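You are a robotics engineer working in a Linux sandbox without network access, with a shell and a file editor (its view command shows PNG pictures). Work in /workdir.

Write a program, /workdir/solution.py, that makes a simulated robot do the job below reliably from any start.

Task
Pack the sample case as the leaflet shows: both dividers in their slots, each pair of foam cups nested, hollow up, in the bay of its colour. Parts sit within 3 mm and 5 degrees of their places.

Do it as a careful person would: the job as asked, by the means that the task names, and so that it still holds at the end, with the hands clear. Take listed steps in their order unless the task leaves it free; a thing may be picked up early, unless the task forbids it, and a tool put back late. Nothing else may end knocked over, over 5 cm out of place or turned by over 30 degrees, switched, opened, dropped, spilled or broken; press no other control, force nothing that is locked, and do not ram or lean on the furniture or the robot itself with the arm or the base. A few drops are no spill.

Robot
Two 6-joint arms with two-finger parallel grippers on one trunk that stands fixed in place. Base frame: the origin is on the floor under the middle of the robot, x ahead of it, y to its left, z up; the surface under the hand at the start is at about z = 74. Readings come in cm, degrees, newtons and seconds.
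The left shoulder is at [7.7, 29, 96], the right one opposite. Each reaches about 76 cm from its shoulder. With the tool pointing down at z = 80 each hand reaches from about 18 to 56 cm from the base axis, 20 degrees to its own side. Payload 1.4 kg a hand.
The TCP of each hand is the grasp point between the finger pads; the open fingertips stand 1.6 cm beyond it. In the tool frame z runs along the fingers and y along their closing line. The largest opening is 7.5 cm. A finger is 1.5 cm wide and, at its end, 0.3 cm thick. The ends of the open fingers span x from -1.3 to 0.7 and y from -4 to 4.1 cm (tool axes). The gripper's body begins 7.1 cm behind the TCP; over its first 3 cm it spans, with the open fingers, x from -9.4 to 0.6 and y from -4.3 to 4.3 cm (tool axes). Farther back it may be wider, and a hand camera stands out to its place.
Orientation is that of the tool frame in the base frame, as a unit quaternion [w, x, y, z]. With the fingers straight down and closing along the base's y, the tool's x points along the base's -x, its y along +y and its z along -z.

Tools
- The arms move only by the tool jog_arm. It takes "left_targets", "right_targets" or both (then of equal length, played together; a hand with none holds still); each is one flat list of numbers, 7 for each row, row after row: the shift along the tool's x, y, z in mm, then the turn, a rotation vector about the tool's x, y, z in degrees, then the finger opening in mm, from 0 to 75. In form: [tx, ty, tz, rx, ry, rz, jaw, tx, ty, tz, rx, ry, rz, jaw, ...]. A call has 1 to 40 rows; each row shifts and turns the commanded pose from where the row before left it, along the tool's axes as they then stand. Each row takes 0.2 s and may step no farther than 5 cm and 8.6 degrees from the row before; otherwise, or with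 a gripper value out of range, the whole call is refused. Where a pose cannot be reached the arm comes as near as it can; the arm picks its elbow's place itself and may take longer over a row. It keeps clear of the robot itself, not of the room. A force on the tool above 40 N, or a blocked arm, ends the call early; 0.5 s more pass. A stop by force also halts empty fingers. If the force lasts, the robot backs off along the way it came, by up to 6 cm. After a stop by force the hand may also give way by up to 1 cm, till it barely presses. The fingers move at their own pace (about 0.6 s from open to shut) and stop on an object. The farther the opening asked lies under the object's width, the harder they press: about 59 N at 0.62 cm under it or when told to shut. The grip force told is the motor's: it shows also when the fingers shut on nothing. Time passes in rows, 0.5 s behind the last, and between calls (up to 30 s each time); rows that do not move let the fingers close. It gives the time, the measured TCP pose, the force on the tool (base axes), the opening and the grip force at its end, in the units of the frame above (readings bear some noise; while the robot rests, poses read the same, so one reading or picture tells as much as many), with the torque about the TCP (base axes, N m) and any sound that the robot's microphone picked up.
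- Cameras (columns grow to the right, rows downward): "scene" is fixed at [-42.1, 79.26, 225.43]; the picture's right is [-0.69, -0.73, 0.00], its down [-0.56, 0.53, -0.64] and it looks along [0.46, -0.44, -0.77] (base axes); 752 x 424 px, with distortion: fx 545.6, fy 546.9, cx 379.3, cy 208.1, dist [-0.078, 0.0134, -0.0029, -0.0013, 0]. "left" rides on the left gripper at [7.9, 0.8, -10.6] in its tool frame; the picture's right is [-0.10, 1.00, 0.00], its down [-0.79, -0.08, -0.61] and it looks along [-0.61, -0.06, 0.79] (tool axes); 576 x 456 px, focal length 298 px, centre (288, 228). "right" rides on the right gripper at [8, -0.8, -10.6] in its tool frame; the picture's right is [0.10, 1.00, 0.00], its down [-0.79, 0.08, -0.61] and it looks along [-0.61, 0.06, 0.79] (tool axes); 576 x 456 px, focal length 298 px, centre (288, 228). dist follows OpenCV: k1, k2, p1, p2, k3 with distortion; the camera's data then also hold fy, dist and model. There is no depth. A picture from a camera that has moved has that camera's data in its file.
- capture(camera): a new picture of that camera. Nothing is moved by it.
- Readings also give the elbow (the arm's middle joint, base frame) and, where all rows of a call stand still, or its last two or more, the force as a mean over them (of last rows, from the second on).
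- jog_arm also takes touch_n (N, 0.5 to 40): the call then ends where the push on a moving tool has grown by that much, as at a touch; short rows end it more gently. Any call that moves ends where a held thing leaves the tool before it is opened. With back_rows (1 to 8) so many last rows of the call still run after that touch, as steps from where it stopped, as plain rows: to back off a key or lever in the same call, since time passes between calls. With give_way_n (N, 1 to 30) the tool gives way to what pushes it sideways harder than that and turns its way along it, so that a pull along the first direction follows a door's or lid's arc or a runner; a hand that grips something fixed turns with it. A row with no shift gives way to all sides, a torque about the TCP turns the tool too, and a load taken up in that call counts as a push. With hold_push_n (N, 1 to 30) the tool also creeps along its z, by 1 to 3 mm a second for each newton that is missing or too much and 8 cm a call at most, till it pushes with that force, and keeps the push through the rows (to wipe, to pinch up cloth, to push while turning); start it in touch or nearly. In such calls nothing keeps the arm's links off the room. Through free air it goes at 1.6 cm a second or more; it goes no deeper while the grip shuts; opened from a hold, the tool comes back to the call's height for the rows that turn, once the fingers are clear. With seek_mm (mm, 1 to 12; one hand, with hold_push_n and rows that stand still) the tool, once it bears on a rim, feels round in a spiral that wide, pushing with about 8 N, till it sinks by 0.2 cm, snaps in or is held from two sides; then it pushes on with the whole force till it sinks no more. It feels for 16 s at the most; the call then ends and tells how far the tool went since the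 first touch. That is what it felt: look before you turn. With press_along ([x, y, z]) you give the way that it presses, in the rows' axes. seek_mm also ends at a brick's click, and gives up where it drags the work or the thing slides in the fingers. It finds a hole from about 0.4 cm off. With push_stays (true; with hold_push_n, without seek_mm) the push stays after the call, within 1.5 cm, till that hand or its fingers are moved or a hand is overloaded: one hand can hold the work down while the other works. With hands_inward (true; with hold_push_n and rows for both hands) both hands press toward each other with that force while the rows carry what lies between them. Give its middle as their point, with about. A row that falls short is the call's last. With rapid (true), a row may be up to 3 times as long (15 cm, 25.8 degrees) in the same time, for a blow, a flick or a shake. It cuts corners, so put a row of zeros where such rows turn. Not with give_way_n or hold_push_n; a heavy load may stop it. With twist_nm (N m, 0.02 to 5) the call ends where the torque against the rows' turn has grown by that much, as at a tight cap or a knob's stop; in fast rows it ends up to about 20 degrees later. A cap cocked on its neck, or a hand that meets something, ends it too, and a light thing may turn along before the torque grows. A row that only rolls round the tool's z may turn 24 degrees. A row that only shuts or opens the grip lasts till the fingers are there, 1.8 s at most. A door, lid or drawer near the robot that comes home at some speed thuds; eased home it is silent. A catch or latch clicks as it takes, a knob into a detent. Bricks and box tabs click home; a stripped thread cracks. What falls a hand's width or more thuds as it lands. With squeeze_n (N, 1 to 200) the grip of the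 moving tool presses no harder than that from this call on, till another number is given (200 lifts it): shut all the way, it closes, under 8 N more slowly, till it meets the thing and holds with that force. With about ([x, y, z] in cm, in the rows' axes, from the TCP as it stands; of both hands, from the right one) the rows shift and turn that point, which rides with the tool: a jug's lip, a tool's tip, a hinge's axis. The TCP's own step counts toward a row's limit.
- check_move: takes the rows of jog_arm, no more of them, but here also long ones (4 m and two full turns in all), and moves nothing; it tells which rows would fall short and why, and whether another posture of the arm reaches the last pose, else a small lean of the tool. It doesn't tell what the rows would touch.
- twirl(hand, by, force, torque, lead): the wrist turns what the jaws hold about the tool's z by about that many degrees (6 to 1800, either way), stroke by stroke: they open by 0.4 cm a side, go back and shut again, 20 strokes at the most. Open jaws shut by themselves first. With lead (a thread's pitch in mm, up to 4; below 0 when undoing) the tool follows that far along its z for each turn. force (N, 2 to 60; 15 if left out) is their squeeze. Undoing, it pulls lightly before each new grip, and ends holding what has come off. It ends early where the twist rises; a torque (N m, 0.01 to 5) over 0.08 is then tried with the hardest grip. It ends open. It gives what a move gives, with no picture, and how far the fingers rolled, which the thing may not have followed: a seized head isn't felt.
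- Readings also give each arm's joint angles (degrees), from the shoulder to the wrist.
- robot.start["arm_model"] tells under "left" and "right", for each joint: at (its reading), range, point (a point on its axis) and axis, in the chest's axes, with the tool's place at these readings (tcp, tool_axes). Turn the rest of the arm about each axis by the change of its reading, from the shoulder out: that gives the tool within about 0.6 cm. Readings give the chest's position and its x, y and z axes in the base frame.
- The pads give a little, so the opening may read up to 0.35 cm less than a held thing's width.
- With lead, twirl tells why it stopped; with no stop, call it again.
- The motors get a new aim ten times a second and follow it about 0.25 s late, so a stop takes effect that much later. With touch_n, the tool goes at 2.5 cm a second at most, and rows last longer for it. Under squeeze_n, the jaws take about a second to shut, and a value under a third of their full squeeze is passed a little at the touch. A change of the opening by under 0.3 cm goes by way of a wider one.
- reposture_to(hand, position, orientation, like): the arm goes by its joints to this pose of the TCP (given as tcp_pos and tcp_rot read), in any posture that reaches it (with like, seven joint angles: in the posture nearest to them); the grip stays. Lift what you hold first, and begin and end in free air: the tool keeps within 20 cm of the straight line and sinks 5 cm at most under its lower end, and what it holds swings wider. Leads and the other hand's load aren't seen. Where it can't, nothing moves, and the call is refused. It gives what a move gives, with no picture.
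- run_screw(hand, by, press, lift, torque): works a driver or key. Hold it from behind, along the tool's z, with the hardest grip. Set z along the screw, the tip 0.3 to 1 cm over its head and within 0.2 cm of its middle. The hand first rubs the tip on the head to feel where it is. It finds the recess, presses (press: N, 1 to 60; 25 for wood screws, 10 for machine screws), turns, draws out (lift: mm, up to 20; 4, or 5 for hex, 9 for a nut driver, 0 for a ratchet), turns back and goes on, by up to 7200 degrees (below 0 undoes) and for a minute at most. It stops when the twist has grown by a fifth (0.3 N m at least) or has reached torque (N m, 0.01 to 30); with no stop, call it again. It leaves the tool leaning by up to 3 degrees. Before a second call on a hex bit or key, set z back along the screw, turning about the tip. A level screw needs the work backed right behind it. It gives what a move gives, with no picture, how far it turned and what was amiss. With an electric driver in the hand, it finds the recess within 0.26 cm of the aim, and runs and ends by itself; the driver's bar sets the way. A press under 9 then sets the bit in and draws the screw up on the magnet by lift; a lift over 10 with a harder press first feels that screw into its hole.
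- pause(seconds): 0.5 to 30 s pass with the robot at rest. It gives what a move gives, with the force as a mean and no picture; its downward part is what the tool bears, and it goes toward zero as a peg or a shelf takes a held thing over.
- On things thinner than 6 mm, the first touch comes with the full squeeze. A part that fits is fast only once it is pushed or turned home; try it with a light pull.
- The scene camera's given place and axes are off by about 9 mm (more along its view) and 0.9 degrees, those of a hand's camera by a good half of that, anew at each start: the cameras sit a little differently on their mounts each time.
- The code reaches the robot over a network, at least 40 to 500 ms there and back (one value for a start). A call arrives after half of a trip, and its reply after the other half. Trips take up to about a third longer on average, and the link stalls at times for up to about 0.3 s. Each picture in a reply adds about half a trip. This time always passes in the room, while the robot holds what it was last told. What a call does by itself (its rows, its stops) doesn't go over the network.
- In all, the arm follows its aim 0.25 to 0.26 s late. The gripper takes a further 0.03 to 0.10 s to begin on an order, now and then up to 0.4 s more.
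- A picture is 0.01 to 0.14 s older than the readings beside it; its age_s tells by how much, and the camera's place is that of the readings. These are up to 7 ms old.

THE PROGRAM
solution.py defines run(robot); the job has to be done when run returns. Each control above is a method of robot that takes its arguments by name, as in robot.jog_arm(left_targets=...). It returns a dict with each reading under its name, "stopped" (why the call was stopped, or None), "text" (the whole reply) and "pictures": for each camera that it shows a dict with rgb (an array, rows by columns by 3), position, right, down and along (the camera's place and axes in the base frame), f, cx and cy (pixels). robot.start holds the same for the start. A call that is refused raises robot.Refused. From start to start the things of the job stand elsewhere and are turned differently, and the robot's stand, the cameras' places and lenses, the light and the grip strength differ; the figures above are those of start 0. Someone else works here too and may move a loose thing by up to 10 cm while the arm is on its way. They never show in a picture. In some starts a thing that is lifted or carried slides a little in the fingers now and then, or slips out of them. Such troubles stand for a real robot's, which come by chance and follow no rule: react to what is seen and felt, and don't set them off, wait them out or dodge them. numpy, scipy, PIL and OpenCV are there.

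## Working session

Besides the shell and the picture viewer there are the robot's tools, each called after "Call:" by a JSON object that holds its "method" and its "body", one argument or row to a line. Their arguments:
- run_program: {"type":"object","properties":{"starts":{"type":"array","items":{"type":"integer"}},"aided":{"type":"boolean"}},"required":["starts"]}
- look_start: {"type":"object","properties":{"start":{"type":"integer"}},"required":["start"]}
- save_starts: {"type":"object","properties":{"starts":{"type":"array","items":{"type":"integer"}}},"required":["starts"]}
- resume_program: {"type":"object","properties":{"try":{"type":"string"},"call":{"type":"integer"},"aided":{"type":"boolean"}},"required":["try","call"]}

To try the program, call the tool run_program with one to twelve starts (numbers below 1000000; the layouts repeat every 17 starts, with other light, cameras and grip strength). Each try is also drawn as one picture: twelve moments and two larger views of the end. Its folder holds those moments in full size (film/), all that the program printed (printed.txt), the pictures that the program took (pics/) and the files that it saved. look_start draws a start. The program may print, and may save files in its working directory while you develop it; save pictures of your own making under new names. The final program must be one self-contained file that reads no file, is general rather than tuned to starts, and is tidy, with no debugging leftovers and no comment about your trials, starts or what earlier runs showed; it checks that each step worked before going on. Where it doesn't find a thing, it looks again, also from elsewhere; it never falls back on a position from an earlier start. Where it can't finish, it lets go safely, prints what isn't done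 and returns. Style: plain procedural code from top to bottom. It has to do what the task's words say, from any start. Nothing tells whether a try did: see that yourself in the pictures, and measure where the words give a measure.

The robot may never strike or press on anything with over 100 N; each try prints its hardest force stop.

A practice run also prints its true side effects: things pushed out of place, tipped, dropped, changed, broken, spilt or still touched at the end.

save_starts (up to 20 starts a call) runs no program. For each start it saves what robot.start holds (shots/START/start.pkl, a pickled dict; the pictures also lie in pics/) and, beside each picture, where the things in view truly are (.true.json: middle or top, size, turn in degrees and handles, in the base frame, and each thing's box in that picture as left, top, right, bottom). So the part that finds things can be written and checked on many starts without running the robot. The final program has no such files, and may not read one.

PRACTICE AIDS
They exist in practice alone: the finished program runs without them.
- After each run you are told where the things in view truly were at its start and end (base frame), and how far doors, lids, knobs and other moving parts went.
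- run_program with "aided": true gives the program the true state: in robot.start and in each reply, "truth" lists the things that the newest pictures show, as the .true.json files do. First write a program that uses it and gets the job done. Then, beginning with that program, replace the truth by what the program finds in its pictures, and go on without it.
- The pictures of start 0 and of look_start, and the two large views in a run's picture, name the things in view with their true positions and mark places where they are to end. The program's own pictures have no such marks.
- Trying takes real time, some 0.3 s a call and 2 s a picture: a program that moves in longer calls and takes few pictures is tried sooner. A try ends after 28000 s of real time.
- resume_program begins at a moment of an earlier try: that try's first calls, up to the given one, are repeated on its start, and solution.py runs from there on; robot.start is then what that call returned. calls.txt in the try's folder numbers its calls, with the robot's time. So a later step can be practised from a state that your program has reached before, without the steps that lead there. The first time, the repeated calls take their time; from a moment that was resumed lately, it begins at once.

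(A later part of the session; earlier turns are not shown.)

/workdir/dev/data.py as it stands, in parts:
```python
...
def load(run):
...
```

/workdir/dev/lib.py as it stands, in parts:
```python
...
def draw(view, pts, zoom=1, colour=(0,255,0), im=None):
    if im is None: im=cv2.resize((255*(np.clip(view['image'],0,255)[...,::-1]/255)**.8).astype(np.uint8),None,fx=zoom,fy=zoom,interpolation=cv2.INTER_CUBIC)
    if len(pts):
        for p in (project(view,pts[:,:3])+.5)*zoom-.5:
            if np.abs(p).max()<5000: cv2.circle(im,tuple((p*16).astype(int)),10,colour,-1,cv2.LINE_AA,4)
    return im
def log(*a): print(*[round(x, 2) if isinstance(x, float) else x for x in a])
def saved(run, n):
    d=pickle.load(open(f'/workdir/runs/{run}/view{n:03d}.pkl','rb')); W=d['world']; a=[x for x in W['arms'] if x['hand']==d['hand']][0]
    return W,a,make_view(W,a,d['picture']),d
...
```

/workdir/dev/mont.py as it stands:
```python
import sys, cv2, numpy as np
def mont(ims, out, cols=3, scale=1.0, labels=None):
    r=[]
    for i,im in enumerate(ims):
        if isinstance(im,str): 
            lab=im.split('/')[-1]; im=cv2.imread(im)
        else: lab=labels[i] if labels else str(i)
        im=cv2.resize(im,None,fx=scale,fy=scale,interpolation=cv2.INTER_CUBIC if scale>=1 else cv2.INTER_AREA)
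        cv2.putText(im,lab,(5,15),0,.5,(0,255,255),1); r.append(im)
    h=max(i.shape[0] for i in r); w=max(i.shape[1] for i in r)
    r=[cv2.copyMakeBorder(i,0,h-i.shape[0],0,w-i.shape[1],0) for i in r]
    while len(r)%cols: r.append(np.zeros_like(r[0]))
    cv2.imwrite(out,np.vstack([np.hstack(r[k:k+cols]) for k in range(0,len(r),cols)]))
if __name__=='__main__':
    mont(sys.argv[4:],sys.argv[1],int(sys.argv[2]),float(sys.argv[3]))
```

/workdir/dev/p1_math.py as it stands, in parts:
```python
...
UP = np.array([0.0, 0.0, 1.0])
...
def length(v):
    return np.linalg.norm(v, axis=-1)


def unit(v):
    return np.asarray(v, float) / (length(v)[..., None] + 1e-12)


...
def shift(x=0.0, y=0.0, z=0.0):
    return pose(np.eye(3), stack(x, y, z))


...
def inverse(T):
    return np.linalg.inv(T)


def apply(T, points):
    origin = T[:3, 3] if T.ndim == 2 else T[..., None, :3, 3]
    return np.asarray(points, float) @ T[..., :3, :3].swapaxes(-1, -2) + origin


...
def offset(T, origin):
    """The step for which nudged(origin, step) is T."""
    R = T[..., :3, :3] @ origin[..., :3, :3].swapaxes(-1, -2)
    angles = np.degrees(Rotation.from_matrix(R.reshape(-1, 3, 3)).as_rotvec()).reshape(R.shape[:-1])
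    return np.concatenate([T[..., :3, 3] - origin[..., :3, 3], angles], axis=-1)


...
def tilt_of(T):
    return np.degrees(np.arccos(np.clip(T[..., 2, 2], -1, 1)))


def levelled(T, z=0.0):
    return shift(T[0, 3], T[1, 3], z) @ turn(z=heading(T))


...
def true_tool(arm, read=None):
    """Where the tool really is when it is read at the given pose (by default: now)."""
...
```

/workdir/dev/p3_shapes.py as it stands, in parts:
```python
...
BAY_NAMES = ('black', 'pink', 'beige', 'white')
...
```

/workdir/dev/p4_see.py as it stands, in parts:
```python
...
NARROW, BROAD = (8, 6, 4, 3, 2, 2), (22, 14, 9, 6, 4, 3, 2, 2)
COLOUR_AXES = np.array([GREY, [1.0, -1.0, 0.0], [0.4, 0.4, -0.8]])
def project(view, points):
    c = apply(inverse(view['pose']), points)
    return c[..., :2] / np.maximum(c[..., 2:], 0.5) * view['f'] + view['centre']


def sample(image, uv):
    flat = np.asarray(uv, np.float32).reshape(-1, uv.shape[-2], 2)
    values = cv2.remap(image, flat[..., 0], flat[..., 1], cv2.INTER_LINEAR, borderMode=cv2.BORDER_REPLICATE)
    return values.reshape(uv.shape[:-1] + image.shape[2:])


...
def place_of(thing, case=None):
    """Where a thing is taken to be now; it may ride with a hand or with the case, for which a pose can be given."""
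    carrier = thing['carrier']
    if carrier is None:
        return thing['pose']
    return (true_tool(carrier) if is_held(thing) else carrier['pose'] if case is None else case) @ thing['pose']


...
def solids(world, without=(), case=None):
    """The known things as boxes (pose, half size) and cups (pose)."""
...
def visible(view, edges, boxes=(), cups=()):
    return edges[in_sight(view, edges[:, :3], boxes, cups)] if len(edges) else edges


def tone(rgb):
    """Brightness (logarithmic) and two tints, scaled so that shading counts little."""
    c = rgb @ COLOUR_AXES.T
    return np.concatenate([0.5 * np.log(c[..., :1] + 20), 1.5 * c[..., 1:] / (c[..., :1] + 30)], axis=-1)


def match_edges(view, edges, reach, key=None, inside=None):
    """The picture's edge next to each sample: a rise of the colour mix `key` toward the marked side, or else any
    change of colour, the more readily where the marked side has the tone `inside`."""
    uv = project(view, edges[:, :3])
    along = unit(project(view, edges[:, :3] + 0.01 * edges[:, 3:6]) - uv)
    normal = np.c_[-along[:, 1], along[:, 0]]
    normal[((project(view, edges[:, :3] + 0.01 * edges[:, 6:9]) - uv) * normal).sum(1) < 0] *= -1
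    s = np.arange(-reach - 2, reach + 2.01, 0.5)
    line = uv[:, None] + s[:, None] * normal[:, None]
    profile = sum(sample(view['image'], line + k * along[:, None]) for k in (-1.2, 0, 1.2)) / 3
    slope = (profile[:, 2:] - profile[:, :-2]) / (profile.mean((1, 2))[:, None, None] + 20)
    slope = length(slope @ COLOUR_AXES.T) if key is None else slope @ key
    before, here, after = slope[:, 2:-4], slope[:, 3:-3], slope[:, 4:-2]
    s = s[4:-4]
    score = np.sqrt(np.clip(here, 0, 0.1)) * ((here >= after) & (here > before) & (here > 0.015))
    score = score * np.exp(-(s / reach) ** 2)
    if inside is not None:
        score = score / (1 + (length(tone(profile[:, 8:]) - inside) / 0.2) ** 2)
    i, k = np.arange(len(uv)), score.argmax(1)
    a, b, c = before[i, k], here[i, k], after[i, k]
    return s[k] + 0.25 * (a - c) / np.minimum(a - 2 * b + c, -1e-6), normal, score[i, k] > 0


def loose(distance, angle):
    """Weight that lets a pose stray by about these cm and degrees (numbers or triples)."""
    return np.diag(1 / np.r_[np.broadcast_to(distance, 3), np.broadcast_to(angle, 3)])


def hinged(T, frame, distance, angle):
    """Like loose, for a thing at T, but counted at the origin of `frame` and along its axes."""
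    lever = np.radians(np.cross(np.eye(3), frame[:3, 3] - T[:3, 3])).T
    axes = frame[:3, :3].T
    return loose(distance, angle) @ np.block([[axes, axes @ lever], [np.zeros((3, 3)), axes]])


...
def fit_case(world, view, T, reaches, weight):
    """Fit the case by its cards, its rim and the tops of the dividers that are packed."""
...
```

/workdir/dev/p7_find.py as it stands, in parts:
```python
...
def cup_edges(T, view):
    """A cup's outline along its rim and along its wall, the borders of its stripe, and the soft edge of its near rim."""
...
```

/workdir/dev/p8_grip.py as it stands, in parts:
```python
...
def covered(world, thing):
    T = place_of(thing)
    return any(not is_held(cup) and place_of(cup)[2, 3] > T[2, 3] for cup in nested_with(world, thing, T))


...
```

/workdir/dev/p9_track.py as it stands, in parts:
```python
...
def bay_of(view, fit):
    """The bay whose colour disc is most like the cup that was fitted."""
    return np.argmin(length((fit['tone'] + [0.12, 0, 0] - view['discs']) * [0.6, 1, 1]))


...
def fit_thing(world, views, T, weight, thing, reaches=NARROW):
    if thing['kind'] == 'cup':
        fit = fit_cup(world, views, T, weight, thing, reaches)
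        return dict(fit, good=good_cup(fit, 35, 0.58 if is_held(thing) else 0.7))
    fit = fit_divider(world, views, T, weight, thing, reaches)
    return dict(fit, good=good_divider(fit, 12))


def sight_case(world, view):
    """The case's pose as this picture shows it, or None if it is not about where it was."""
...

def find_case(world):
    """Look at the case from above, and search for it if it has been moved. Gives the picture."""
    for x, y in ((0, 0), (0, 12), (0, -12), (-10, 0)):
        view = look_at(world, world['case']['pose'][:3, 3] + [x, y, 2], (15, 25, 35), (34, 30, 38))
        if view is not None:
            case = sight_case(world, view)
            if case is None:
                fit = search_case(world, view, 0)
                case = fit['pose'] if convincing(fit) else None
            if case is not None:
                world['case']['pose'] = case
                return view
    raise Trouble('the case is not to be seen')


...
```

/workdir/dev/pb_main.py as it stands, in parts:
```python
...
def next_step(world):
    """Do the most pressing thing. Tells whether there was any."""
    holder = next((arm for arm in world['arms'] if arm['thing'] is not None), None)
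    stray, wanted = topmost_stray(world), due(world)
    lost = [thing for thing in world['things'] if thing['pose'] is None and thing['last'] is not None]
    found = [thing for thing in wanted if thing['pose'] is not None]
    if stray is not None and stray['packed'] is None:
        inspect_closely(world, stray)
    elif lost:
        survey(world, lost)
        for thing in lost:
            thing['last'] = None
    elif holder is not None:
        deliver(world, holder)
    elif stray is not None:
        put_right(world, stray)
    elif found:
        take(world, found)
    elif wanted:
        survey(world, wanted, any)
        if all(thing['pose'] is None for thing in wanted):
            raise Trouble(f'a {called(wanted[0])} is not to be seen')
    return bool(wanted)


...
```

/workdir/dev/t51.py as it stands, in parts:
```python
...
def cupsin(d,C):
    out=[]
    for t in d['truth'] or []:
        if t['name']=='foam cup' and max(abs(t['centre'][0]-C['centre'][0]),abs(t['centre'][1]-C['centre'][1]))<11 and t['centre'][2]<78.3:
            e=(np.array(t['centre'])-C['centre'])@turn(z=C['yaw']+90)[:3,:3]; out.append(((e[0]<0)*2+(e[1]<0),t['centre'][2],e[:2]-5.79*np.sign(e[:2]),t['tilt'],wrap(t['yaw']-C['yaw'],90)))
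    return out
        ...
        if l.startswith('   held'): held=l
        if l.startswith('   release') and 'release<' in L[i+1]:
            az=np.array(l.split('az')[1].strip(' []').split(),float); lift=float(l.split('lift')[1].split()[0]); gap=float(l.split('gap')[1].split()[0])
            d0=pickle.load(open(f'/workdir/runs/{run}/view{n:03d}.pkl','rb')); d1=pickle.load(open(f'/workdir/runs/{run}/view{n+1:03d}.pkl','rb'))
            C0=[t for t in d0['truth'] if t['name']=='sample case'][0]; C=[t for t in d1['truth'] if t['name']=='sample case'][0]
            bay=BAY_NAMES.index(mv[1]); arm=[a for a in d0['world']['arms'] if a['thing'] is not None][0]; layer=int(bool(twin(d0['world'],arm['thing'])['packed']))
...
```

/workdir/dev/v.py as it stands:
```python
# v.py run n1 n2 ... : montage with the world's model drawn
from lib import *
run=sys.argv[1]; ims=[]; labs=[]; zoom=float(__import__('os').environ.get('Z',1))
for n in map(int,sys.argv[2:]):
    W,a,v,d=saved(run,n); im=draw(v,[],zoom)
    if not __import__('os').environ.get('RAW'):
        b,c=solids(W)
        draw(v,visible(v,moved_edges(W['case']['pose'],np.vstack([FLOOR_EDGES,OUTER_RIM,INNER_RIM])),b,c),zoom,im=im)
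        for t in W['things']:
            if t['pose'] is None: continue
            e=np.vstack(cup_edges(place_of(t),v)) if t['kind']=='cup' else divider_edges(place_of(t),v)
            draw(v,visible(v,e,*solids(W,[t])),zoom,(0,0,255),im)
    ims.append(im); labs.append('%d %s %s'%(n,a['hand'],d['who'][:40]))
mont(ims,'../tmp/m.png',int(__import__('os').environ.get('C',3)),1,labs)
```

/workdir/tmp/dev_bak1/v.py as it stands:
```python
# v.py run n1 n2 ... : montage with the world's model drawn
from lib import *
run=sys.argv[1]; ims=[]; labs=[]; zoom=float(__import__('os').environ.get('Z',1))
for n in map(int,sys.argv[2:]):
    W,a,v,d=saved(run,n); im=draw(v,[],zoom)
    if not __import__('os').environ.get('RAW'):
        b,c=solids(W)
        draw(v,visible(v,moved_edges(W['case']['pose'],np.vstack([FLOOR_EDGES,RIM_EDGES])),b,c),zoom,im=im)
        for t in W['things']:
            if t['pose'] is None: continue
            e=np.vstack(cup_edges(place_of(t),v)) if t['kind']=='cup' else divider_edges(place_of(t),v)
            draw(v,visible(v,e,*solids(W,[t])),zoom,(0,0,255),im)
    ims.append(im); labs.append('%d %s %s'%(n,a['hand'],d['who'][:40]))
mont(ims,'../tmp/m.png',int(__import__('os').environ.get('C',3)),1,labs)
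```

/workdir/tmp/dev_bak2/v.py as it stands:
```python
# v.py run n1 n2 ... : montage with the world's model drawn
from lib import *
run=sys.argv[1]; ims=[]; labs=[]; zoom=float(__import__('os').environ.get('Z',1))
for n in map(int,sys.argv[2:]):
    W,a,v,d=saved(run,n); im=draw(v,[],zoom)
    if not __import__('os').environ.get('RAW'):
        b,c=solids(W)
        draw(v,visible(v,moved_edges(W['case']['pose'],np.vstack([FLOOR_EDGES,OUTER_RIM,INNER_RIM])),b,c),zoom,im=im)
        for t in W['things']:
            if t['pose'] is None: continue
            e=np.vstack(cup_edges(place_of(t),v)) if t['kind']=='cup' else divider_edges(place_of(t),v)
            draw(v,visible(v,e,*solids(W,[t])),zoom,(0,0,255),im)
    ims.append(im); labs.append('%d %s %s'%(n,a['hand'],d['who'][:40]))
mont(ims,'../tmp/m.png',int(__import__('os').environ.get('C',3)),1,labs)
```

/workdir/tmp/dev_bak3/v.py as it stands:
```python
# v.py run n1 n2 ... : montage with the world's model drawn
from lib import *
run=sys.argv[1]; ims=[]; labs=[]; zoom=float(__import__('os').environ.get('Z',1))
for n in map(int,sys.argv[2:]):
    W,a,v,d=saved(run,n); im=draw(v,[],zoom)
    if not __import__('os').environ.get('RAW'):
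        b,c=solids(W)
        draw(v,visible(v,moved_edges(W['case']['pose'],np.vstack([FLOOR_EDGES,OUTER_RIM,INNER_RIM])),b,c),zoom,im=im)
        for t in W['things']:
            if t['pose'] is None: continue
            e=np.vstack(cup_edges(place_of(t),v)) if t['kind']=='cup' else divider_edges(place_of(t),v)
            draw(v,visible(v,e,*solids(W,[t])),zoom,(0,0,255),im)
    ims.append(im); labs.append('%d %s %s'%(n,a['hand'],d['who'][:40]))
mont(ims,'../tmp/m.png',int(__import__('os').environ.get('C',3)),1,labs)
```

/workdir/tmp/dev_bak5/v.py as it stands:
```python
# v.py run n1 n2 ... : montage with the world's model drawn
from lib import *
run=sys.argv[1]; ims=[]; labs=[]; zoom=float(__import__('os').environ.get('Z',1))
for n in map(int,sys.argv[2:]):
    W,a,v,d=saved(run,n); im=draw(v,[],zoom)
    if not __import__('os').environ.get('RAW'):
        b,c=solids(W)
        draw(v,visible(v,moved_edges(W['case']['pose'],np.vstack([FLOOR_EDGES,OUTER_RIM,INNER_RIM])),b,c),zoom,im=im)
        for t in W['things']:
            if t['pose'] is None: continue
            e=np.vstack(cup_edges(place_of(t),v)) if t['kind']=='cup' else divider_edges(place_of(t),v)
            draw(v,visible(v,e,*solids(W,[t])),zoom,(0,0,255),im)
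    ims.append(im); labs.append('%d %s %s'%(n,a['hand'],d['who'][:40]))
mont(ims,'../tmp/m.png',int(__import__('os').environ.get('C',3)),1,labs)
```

```bash
cd /workdir/dev; RAW=1 C=3 python3 v.py 020_start48 138 141 142 150 286 287
```

```text
(no output)
```

View /workdir/tmp/m.png

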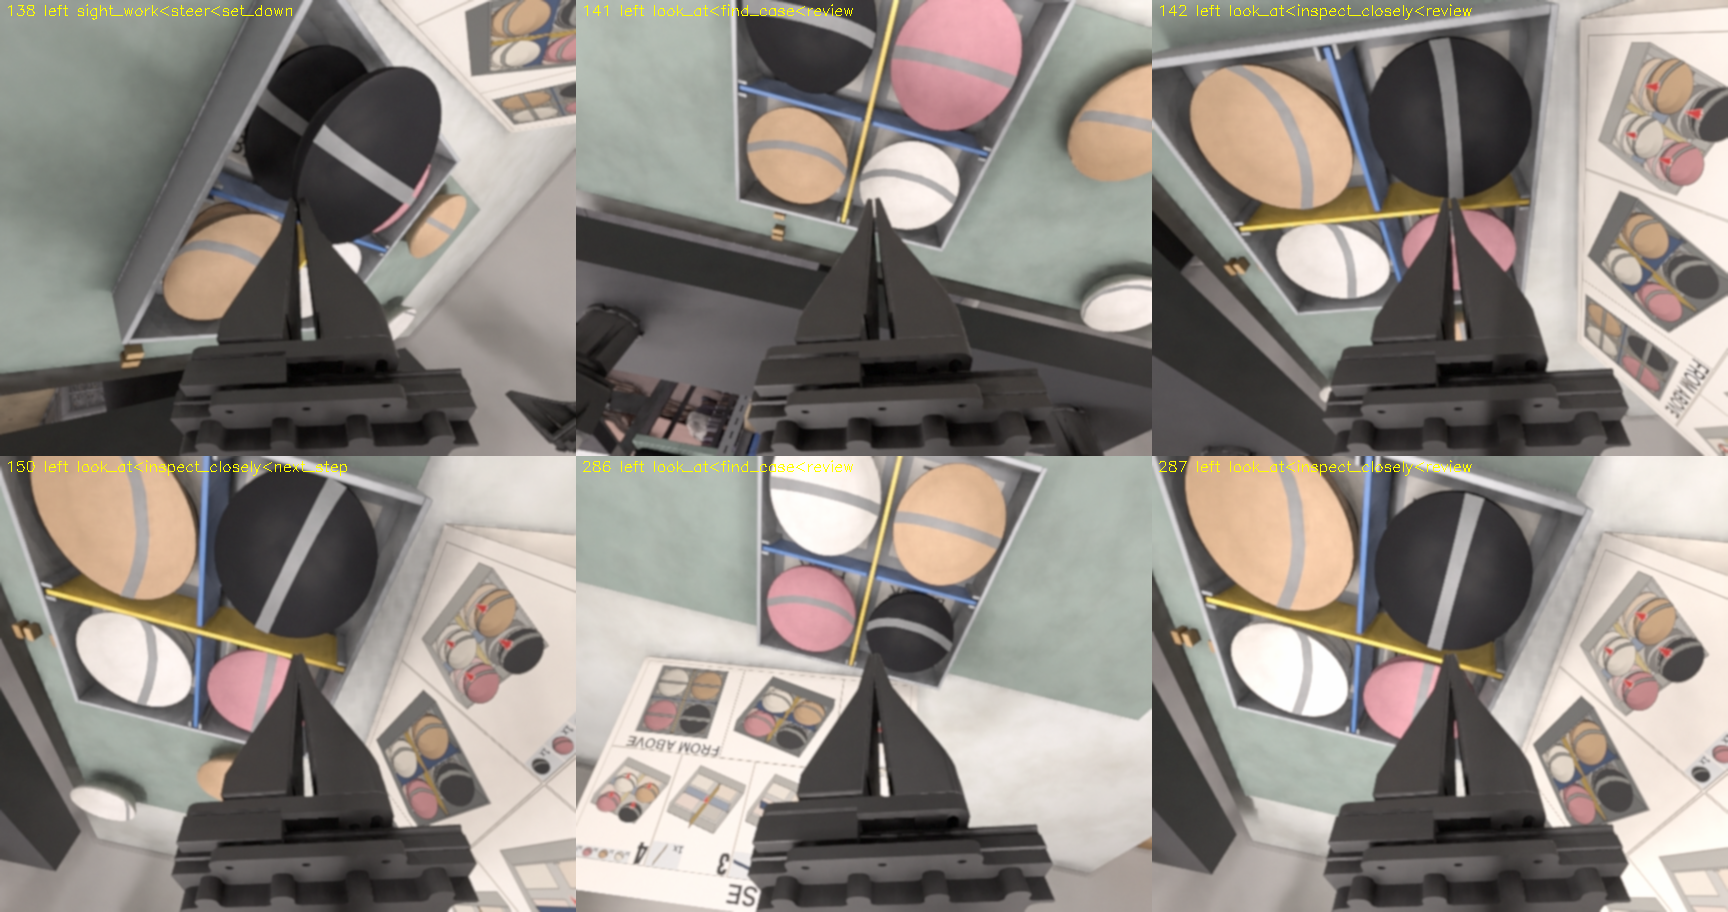

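```bash
cd /workdir/dev; cat > t66.py <<'E'
from lib import *
run=sys.argv[1]; name=sys.argv[2]; ims=[]; labs=[]
for n in map(int,sys.argv[3:]):
    W,a,v,d=saved(run,n); c=sight_case(W,v)
    if c is not None: W['case']['pose']=c
    ts=[t for t in W['things'] if t['name']==name and t['carrier'] is W['case'] and not covered(W,t)]
    th=ts[0]; T=place_of(th)
    f=fit_thing(W,[v],T,loose(.4,3),th)
    print(n,offset(f['pose'],T),f['count'],f['share'],f['stripe'],f['tone'],bay_of(v,f),f['good'])
    print('   discs',v['discs'].round(2).tolist())
    Z=3; im=draw(v,[],Z); boxes,known=solids(W,[th]); cups=[o for o in known if length(o[:3,3]-T[:3,3])>5]
    for k,e in enumerate(cup_edges(f['pose'],v)):
        e=visible(v,e,boxes,cups)
        if not len(e): continue
        m,nr,ok=match_edges(v,e,2,None,f['tone'] if k!=1 else None)
        good=ok&(np.abs(m)<0.6)
        draw(v,e[good],Z,(0,255,0),im); draw(v,e[ok&~good],Z,(0,255,255),im); draw(v,e[~ok],Z,(0,0,255),im)
        print('   ',('rim','wall','stripe','near')[k],len(e),ok.sum(),good.sum(),np.round(np.median(m[ok]),2) if ok.any() else '', np.round(np.std(m[ok]),2) if ok.any() else '')
    c=((project(v,apply(T,[[0,0,3.0]]))[0])*Z).astype(int); x0=int(np.clip(c[0]-290,0,im.shape[1]-580)); y0=int(np.clip(c[1]-290,0,im.shape[0]-580))
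    ims.append(im[y0:y0+580,x0:x0+580]); labs.append(str(n))
mont(ims,'../tmp/m.png',3,1,labs)
E
python3 t66.py 020_start48 black 139 141 142 286 287
```

```text
   case [ 0.01  0.02 -0.03 -0.    0.08 -0.04] 382 0.92 0.75 1
139 [-0.08 -0.    0.09 -0.42  1.3  -0.42] 141 0.8980891719745223 0.2647058823529411 [ 2.05  0.   -0.02] 0 True
   discs [[2.16, 0.01, -0.02], [2.69, 0.43, 0.12], [2.69, 0.22, 0.28], [2.77, 0.02, 0.03]]
    rim 49 49 46 0.03 0.36
    wall 21 21 13 -0.48 0.53
    stripe 64 64 64 0.13 0.12
    near 23 23 18 0.28 0.47
   case [-0.04  0.03 -0.01  0.06 -0.13  0.06] 351 0.9 0.86 1
141 [ 0.31 -0.    0.75  0.68 -3.13  1.85] 65 0.6701030927835051 0.22233488069905866 [ 2.04  0.04 -0.01] 0 False
   discs [[2.15, 0.05, 0.0], [2.73, 0.42, 0.11], [2.71, 0.27, 0.3], [2.79, 0.03, 0.01]]
    rim 41 41 34 -0.04 0.58
    stripe 56 56 31 0.45 0.35
   case [ 0.11 -0.01  0.05 -0.06 -0.09  0.17] 366 0.91 0.87 1
142 [ 0.34  0.06  0.73 -0.58 -4.1   1.76] 94 0.7175572519083969 0.2647058823529411 [ 1.98  0.04 -0.01] 0 True
   discs [[2.15, 0.05, 0.0], [2.73, 0.42, 0.11], [2.71, 0.27, 0.3], [2.79, 0.03, 0.01]]
    rim 67 67 60 0.01 0.37
    stripe 64 64 34 0.57 0.21
   case [-0.02  0.1  -0.15  0.08  0.31  0.14] 300 0.72 0.53 6
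286 [ 0.06  0.01 -0.07  0.16 -2.39  0.37] 86 0.6771653543307087 0.2647058823529411 [ 2.02  0.04 -0.01] 0 False
   discs [[2.15, 0.05, 0.0], [2.73, 0.42, 0.11], [2.71, 0.27, 0.3], [2.79, 0.03, 0.01]]
    rim 51 50 42 0.03 0.52
    wall 12 10 0 -0.87 1.66
    stripe 64 64 46 0.49 0.29
    near 12 12 0 1.62 1.18
   case [ 0.04  0.04  0.06 -0.11 -0.33 -0.08] 304 0.85 0.74 1
287 [-0.01 -0.03 -0.12 -2.04  0.02  0.13] 87 0.6492537313432836 0.2647058823529411 [ 2.07  0.04 -0.01] 0 False
   discs [[2.15, 0.05, 0.0], [2.73, 0.42, 0.11], [2.71, 0.27, 0.3], [2.79, 0.03, 0.01]]
    rim 70 70 60 0.02 0.49
    stripe 64 64 32 0.6 0.11
```

View /workdir/tmp/m.png

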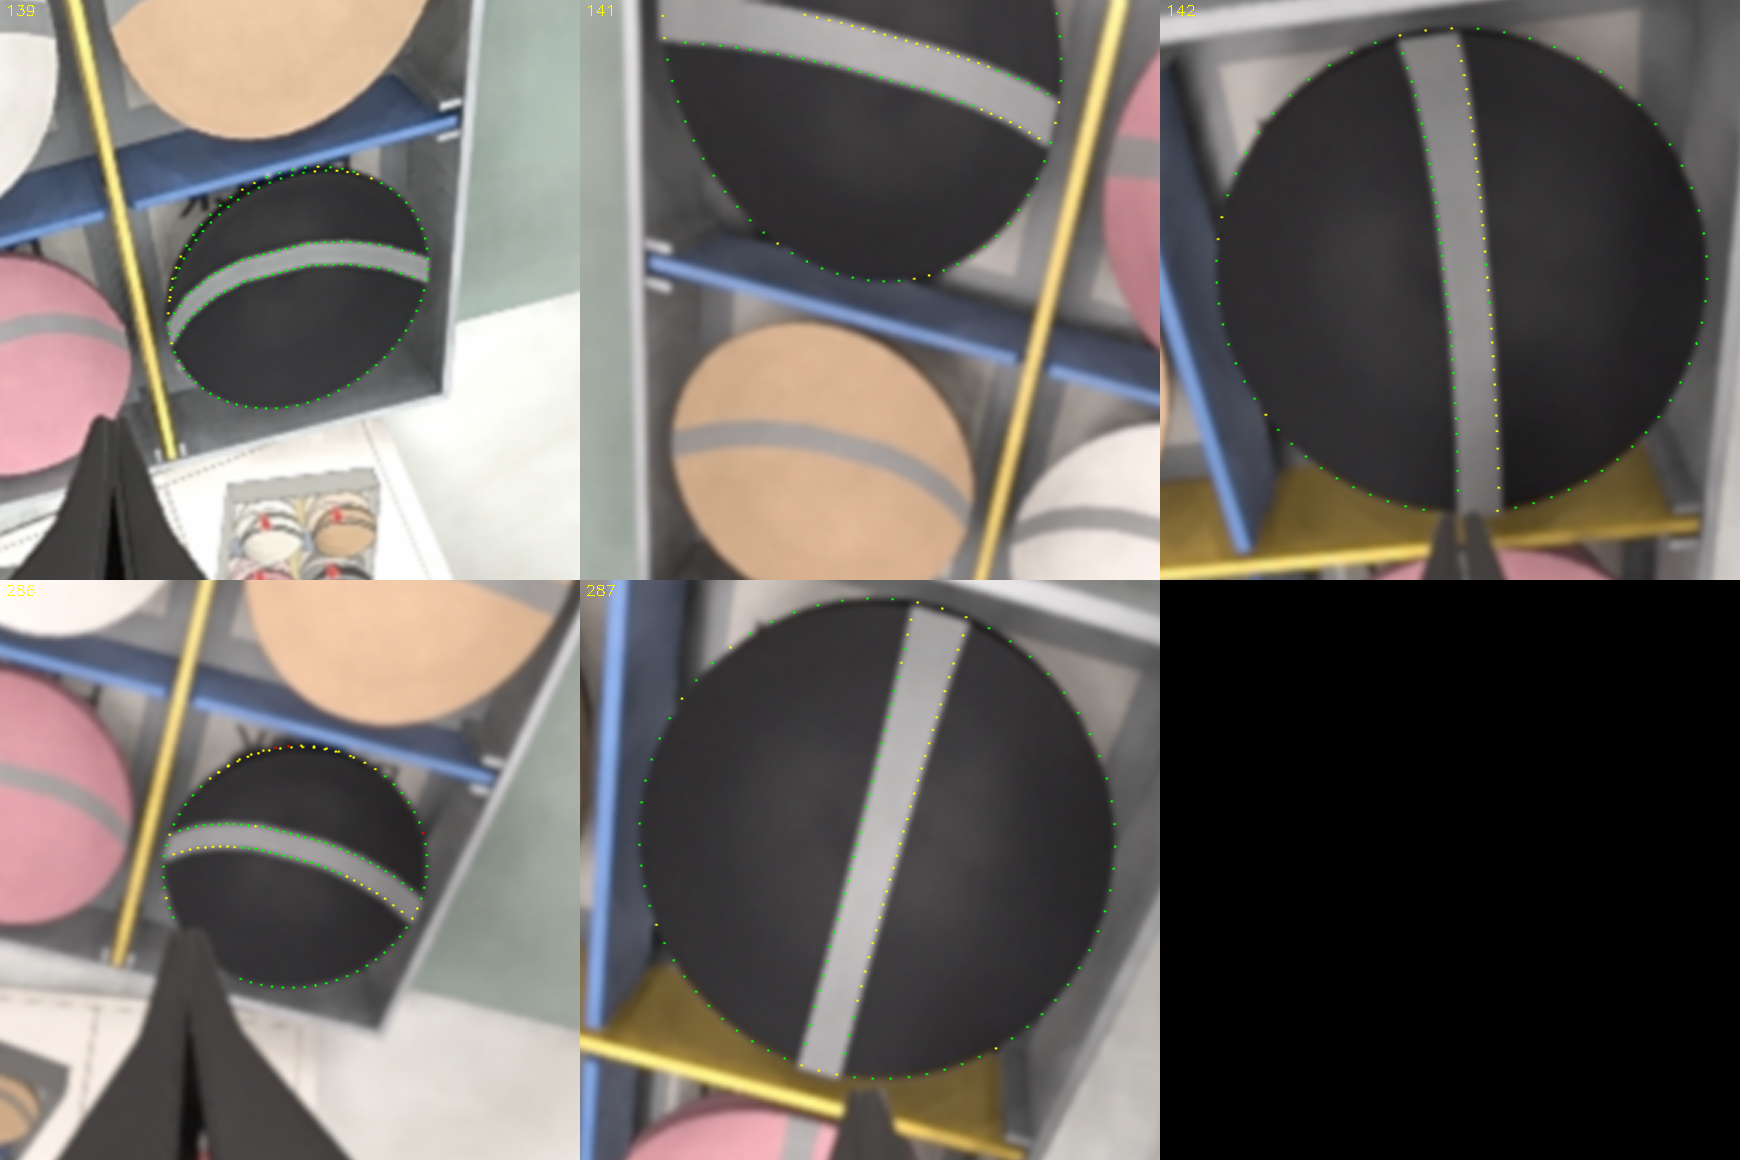

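```bash
cd /workdir/dev; cat > t67.py <<'E'
from lib import *
import re,collections,lib
G=lib.__dict__
def quiet(*a): pass
G['log']=quiet
src=open('p4_see.py').read()
GAM=[1.0]
def match2(view, edges, reach, key=None, inside=None):
    uv = project(view, edges[:, :3])
    along = unit(project(view, edges[:, :3] + 0.01 * edges[:, 3:6]) - uv)
    normal = np.c_[-along[:, 1], along[:, 0]]
    normal[((project(view, edges[:, :3] + 0.01 * edges[:, 6:9]) - uv) * normal).sum(1) < 0] *= -1
    s = np.arange(-reach - 2, reach + 2.01, 0.5)
    line = uv[:, None] + s[:, None] * normal[:, None]
    g=GAM[0]
    light = sum(sample(view['light'], line + k * along[:, None]) for k in (-1.2, 0, 1.2)) / 3
    profile = light**(1/g)
    level=profile.mean((1,2))[:,None,None]
    slope = (light[:, 2:] - light[:, :-2]) / (g*level**(g-1)) / (level + 20)
    slope = length(slope @ COLOUR_AXES.T) if key is None else slope @ key
    before, here, after = slope[:, 2:-4], slope[:, 3:-3], slope[:, 4:-2]
    s = s[4:-4]
    score = np.sqrt(np.clip(here, 0, 0.1)) * ((here >= after) & (here > before) & (here > 0.015))
    score = score * np.exp(-(s / reach) ** 2)
    if inside is not None:
        score = score / (1 + (length(tone(profile[:, 8:]) - inside) / 0.2) ** 2)
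    i, k = np.arange(len(uv)), score.argmax(1)
    a, b, c = before[i, k], here[i, k], after[i, k]
    return s[k] + 0.25 * (a - c) / np.minimum(a - 2 * b + c, -1e-6), normal, score[i, k] > 0
G['match_edges']=match2
def relight(v,d,g):
    GAM[0]=g; v['light']=cv2.GaussianBlur(d['picture']['rgb'].astype(np.float32)**g,(0,0),0.7)
if __name__=='__main__':
  R=collections.defaultdict(list)
  for run in sys.argv[1:]:
    L=open(f'/workdir/runs/{run}/log.txt').read().split('\n'); cnt=collections.Counter()
    for i,l in enumerate(L[:900]):
        if 'sight_resting' in l and 'True' in L[i+1] and L[i+1].split()[1] in BAY_NAMES:
            name=L[i+1].split()[1]; hand=l.split()[2]; cnt[name,hand]+=1
            if cnt[name,hand]>2: continue
            W,a,v,d=saved(run,int(l.split()[1][:-1]))
            th=min([t for t in W['things'] if t['name']==name and t['pose'] is not None],key=lambda t:length(place_of(t)[:3,3]-true_tool(a)[:3,3]))
            for g in (1,1.6,2.2):
                relight(v,d,g); T=place_of(th); f=fit_thing(W,[v],T,hinged(T,T,[.6,.6,.3],[3,3,4]),th)
                e=visible(v,cup_edges(f['pose'],v)[2]); m,_,ok=match2(v,e,2,None,f['tone'])
                R[run[-7:],hand,name].append((np.mean(m[ok]),f['share'],f['pose'][2,3]))
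  for k,r in sorted(R.items()):
    r=np.array(r).reshape(-1,3,3).mean(0); print(k,'stripe',r[:,0],'share',r[:,1],'z',r[:,2])
E
python3 t67.py 020_start48 020_start21 020_start18 020_start27 020_start20 020_start17
```

```text
('start17', 'left', 'pink') stripe [-0.06 -0.01  0.04] share [0.83 0.81 0.81] z [-0.18 -0.18 -0.19]
('start17', 'left', 'white') stripe [-0.05 -0.04 -0.03] share [0.88 0.88 0.88] z [0.04 0.04 0.04]
('start17', 'right', 'beige') stripe [-0.08 -0.03  0.01] share [0.87 0.87 0.87] z [0.04 0.04 0.04]
('start17', 'right', 'black') stripe [0.28 0.17 0.1 ] share [0.87 0.89 0.87] z [0.03 0.05 0.06]
('start17', 'right', 'pink') stripe [-0.08 -0.02  0.05] share [0.85 0.85 0.87] z [0.08 0.09 0.09]
('start17', 'right', 'white') stripe [-0.1  -0.07 -0.05] share [0.84 0.83 0.83] z [0.22 0.22 0.22]
('start18', 'left', 'beige') stripe [-0.08 -0.03  0.02] share [0.92 0.93 0.92] z [0.04 0.03 0.02]
('start18', 'left', 'black') stripe [0.36 0.24 0.15] share [0.83 0.85 0.84] z [-0.09 -0.07 -0.05]
('start18', 'left', 'pink') stripe [-0.09 -0.02  0.06] share [0.95 0.96 0.95] z [0.07 0.06 0.05]
('start18', 'left', 'white') stripe [-0.11 -0.04 -0.01] share [0.86 0.7  0.69] z [-0.1  -0.14 -0.14]
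('start18', 'right', 'beige') stripe [-0.06 -0.02  0.02] share [0.87 0.86 0.84] z [-0.07 -0.08 -0.08]
('start18', 'right', 'black') stripe [0.23 0.14 0.09] share [0.87 0.87 0.85] z [0.07 0.08 0.09]
('start18', 'right', 'pink') stripe [-0.04  0.01  0.04] share [0.91 0.9  0.88] z [-0.07 -0.06 -0.06]
('start18', 'right', 'white') stripe [-0.09 -0.07 -0.04] share [0.89 0.89 0.9 ] z [-0.07 -0.07 -0.08]
('start20', 'left', 'beige') stripe [-0.09 -0.04  0.02] share [0.92 0.93 0.91] z [-0.02 -0.02 -0.03]
('start20', 'left', 'black') stripe [0.33 0.2  0.1 ] share [0.81 0.85 0.86] z [-0.04 -0.02 -0.  ]
('start20', 'left', 'pink') stripe [-0.09 -0.01  0.05] share [0.93 0.93 0.93] z [0.09 0.09 0.1 ]
('start20', 'left', 'white') stripe [-0.14 -0.1  -0.07] share [0.92 0.93 0.94] z [0.08 0.08 0.08]
('start20', 'right', 'black') stripe [0.3  0.18 0.1 ] share [0.88 0.87 0.86] z [-0.    0.01  0.02]
('start20', 'right', 'pink') stripe [-0.11 -0.05  0.01] share [0.9  0.89 0.87] z [0.12 0.12 0.12]
('start20', 'right', 'white') stripe [-0.13 -0.08 -0.05] share [0.91 0.91 0.89] z [0.14 0.14 0.13]
('start21', 'left', 'beige') stripe [-0.1  -0.03  0.05] share [0.91 0.9  0.89] z [0.16 0.15 0.15]
('start21', 'left', 'black') stripe [0.41 0.26 0.12] share [0.79 0.84 0.83] z [-0.    0.02  0.05]
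('start21', 'left', 'pink') stripe [-0.13 -0.04  0.03] share [0.91 0.91 0.9 ] z [0.17 0.16 0.16]
('start21', 'left', 'white') stripe [-0.17 -0.11 -0.06] share [0.87 0.85 0.84] z [ 0.01 -0.   -0.01]
('start21', 'right', 'beige') stripe [-0.07 -0.02  0.04] share [0.89 0.87 0.87] z [-0.17 -0.17 -0.18]
('start21', 'right', 'pink') stripe [-0.13 -0.05  0.02] share [0.93 0.95 0.95] z [-0.09 -0.08 -0.08]
('start21', 'right', 'white') stripe [-0.17 -0.11 -0.06] share [0.94 0.92 0.9 ] z [ 0.02 -0.   -0.01]
('start27', 'left', 'black') stripe [0.57 0.35 0.19] share [0.72 0.79 0.83] z [-0.1  -0.07 -0.04]
('start27', 'left', 'pink') stripe [-0.12 -0.04  0.03] share [0.98 0.97 0.97] z [1.27 1.27 1.27]
('start27', 'left', 'white') stripe [-0.19 -0.13 -0.06] share [0.79 0.8  0.8 ] z [-0.02 -0.03 -0.03]
('start27', 'right', 'beige') stripe [-0.05 -0.01  0.02] share [0.88 0.88 0.87] z [0.16 0.16 0.15]
('start27', 'right', 'black') stripe [0.22 0.16 0.11] share [0.9  0.91 0.91] z [0.01 0.03 0.04]
('start27', 'right', 'pink') stripe [-0.07 -0.01  0.05] share [0.91 0.92 0.9 ] z [0.11 0.11 0.11]
('start48', 'left', 'beige') stripe [-0.12 -0.05  0.03] share [0.86 0.86 0.84] z [0.03 0.02 0.  ]
('start48', 'left', 'black') stripe [0.61 0.36 0.14] share [0.75 0.87 0.86] z [-0.01  0.04  0.08]
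('start48', 'left', 'white') stripe [-0.23 -0.16 -0.09] share [0.78 0.78 0.79] z [0.16 0.14 0.13]
('start48', 'right', 'black') stripe [0.15 0.12 0.1 ] share [0.87 0.88 0.88] z [0.03 0.04 0.04]
('start48', 'right', 'pink') stripe [-0.04  0.01  0.05] share [0.9  0.91 0.91] z [0.04 0.04 0.04]
```

```bash
cd /workdir/dev; python3 - <<'E'
import pickle
d=pickle.load(open('../runs/020_start48/view142.pkl','rb')); print([ {k:v for k,v in t.items() if k!='box'} for t in d['truth']][:6] if isinstance(d['truth'],list) else d['truth'])
E
cat > t68.py <<'E'
from t67 import *
import t67
exec(src[src.index('def match_edges'):src.index('def loose')].replace('def match_edges','def match0'),G); match0=G['match0']
def match3(view, edges, reach, key=None, inside=None):
    uv = project(view, edges[:, :3])
    along = unit(project(view, edges[:, :3] + 0.01 * edges[:, 3:6]) - uv)
    normal = np.c_[-along[:, 1], along[:, 0]]
    normal[((project(view, edges[:, :3] + 0.01 * edges[:, 6:9]) - uv) * normal).sum(1) < 0] *= -1
    s = np.arange(-reach - 2, reach + 2.01, 0.5)
    line = uv[:, None] + s[:, None] * normal[:, None]
    profile = sum(sample(view['image'], line + k * along[:, None]) for k in (-1.2, 0, 1.2)) / 3
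    level = profile.mean((1, 2))[:, None, None]
    steps = np.array([profile / (level + 20), (profile / level) ** 2.2])
    steps = steps[:, :, 2:] - steps[:, :, :-2]
    slope, true = length(steps @ COLOUR_AXES.T) if key is None else steps @ key
    before, here, after = slope[:, 2:-4], slope[:, 3:-3], slope[:, 4:-2]
    score = np.sqrt(np.clip(here, 0, 0.1)) * ((here >= after) & (here > before) & (here > 0.015))
    score = score * np.exp(-(s[4:-4] / reach) ** 2)
    if inside is not None:
        score = score / (1 + (length(tone(profile[:, 8:]) - inside) / 0.2) ** 2)
    i, k = np.arange(len(uv)), score.argmax(1) + 3
    for _ in range(2):
        k = k + true[i[:, None], k[:, None] + [-1, 0, 1]].argmax(1) - 1
    a, b, c = true[i, k - 1], true[i, k], true[i, k + 1]
    return s[k + 1] + np.clip(0.25 * (a - c) / np.minimum(a - 2 * b + c, -1e-6), -0.25, 0.25), normal, score.max(1) > 0
def mode(v,d,m):
    rgb=d['picture']['rgb'].astype(np.float32)
    v['image']=cv2.GaussianBlur(rgb,(0,0),.7)
    if m==0: G['match_edges']=match0
    if m==1: relight(v,d,2.2); G['match_edges']=match2
    if m==2: v['image']=cv2.GaussianBlur(rgb**2.2,(0,0),.7)**(1/2.2); G['match_edges']=match3
if __name__=='__main__':
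  R=collections.defaultdict(list)
  for run in sys.argv[1:]:
    L=open(f'/workdir/runs/{run}/log.txt').read().split('\n')[:1000]
    for i,l in enumerate(L):
        if not l.startswith('[view'): continue
        n=int(l.split()[1][:-1]); kind='work' if 'sight_work<steer<lower' in l else 'insp' if ('release<' in l or 'inspect_closely' in l or 'find_case' in l) else None
        if kind is None or (kind=='work' and n%3): continue
        W,a,v,d=saved(run,n); tr=d['truth']; C0=W['case']['pose']
        tc=[t for t in tr if t['name']=='sample case']
        if not tc: continue
        tc=np.array(tc[0]['centre']); cups=[t for t in tr if t['name']=='foam cup']
        out=collections.defaultdict(list)
        for m in range(3):
            mode(v,d,m); W['case']['pose']=C0
            f=fit_case(W,v,levelled(C0),(7,5,3,2,2),loose([.3,.3,.2],[.4,.4,.7])); C=W['case']['pose']=f['pose']
            out['case '+kind].append((f['share'],f['least'],f['count'],tilt_of(C)))
            for j,th in enumerate(W['things'][2:]):
                if th['pose'] is None: continue
                T=place_of(th)
                if th['carrier'] is a and kind=='work':
                    pads=true_tool(a)@shift(0,0,1.1); f=fit_thing(W,[v],T,hinged(T,pads,[.5,.2,.3],[4,5,4]),th,BROAD); key='held'
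                elif th['carrier'] is W['case'] and kind=='insp' and not covered(W,th):
                    f=fit_thing(W,[v],T,loose(.4,3),th); key='insp'
                else: continue
                P=inverse(C)@f['pose']; p=apply(P,1.8*UP)
                t=min(cups,key=lambda t:length(np.array(t['centre'])-tc+[0,0,2.5]-p),default=None)
                if t is None: out[key,th['name']=='black',j].append([np.nan]*6); continue
                e=p-(np.array(t['centre'])-tc+[0,0,2.5])
                out[key,th['name']=='black',j].append((f['share'],f['good'],length(e[:2]),e[2],abs(tilt_of(P)-t['tilt']),f['count']))
        for k,x in out.items():
            if isinstance(k,str) or max(y[5] for y in x)>45: R[k if isinstance(k,str) else k[:2]].append(x)
  pickle.dump(dict(R),open('../tmp/t68_%s.pkl'%sys.argv[1],'wb'))
E
(python3 t68.py 020_start48 020_start18 020_start20 020_start24 020_start31 & python3 t68.py 020_start21 020_start27 020_start17 020_start19 020_start13; wait); cat > t69.py <<'E'
import pickle,glob,collections,numpy as np
np.set_printoptions(precision=3,suppress=True,linewidth=170)
R=collections.defaultdict(list)
for f in glob.glob('../tmp/t68_*.pkl'):
    for k,v in pickle.load(open(f,'rb')).items(): R[k]+=v
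for k,v in R.items():
    v=np.array(v,float); print(k,len(v))
    for m in range(v.shape[1]):
        x=v[:,m]
        if isinstance(k,str): print('  ',m,'share',np.percentile(x[:,0],[2,10,50]),'least',np.percentile(x[:,1],[2,10,50]),'tilt',np.percentile(x[:,3],[50,90]))
        else:
            g=x[:,1]>0; print('  ',m,'share',np.nanpercentile(x[:,0],[5,20,50]),'good %.2f'%np.nanmean(x[:,1]),'xy',np.nanpercentile(x[g,2],[50,90,98]),'z',np.nanpercentile(x[g,3],[2,10,50,90,98]),'tilt',np.nanpercentile(x[g,4],[50,90,98]))
E
python3 t69.py
```

```text
[{'name': 'slotted divider', 'centre': [36.1, 5.5, 77.4], 'size': [22.5, 0.3, 4.4], 'yaw': -90.0, 'tilt': 0, 'foot_top_z': [75.2, 79.6]}, {'name': 'slotted divider', 'centre': [36.1, 5.5, 77.4], 'size': [22.5, 0.3, 4.4], 'yaw': -180.0, 'tilt': 0, 'foot_top_z': [75.2, 79.6]}, {'name': 'foam cup', 'centre': [42.1, 11.4, 77.7], 'size': [10.0, 10.0, 3.6], 'yaw': 91.0, 'tilt': 4, 'foot_top_z': [75.5, 79.9]}, {'name': 'foam cup', 'centre': [41.9, 11.4, 77.0], 'size': [10.0, 10.0, 3.6], 'yaw': -91.0, 'tilt': 0, 'foot_top_z': [75.2, 78.8]}, {'name': 'foam cup', 'centre': [41.8, -0.2, 77.0], 'size': [10.0, 10.0, 3.6], 'yaw': -88.0, 'tilt': 0, 'foot_top_z': [75.2, 78.8]}, {'name': 'foam cup', 'centre': [21.1, 48.2, 76.6], 'size': [10.0, 10.0, 3.6], 'yaw': 12.0, 'tilt': 0, 'foot_top_z': [74.8, 78.4]}]
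case insp 199
   0 share [0.658 0.733 0.865] least [0.504 0.604 0.783] tilt [0.197 0.444]
   1 share [0.743 0.793 0.911] least [0.582 0.668 0.847] tilt [0.192 0.456]
   2 share [0.751 0.799 0.908] least [0.553 0.666 0.838] tilt [0.197 0.453]
case work 112
   0 share [0.586 0.693 0.814] least [0.445 0.521 0.726] tilt [0.158 0.36 ]
   1 share [0.696 0.765 0.851] least [0.522 0.622 0.788] tilt [0.144 0.286]
   2 share [0.699 0.777 0.852] least [0.548 0.646 0.794] tilt [0.144 0.281]
('held', True) 32
   0 share [0.748 0.798 0.873] good 1.00 xy [0.075 0.168 0.29 ] z [-0.112 -0.079 -0.032  0.086  0.212] tilt [0.214 0.668 2.538]
   1 share [0.754 0.873 0.909] good 1.00 xy [0.07  0.214 0.306] z [-0.078 -0.072 -0.016  0.091  0.2  ] tilt [0.235 0.544 2.818]
   2 share [0.749 0.868 0.909] good 1.00 xy [0.067 0.237 0.316] z [-0.078 -0.06  -0.009  0.099  0.188] tilt [0.237 0.582 2.814]
('insp', True) 114
   0 share [0.465 0.698 0.848] good 0.80 xy [0.066 0.114 0.174] z [-0.201 -0.148 -0.051  0.015  0.095] tilt [0.353 1.853 2.332]
   1 share [0.438 0.805 0.876] good 0.89 xy [0.056 0.102 0.131] z [-0.184 -0.125 -0.037  0.033  0.091] tilt [0.427 2.063 2.637]
   2 share [0.452 0.802 0.879] good 0.90 xy [0.055 0.112 0.143] z [-0.187 -0.119 -0.031  0.037  0.104] tilt [0.414 2.056 2.912]
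('held', False) 80
   0 share [0.864 0.922 0.955] good 1.00 xy [0.059 0.127 0.245] z [-0.116 -0.08  -0.02   0.024  0.094] tilt [0.187 0.426 0.748]
   1 share [0.848 0.903 0.946] good 0.99 xy [0.062 0.119 0.249] z [-0.112 -0.087 -0.038  0.004  0.066] tilt [0.191 0.398 0.683]
   2 share [0.874 0.9   0.944] good 1.00 xy [0.066 0.117 0.238] z [-0.116 -0.09  -0.042  0.003  0.063] tilt [0.176 0.395 0.652]
('insp', False) 331
   0 share [0.801 0.897 0.949] good 0.95 xy [0.056 0.1   0.148] z [-0.093 -0.055  0.015  0.093  0.141] tilt [0.325 0.726 1.427]
   1 share [0.761 0.89  0.941] good 0.96 xy [0.054 0.103 0.195] z [-0.128 -0.09  -0.036  0.01   0.043] tilt [0.288 0.618 1.705]
   2 share [0.762 0.886 0.941] good 0.95 xy [0.057 0.102 0.187] z [-0.136 -0.101 -0.045  0.005  0.047] tilt [0.292 0.628 1.941]
```

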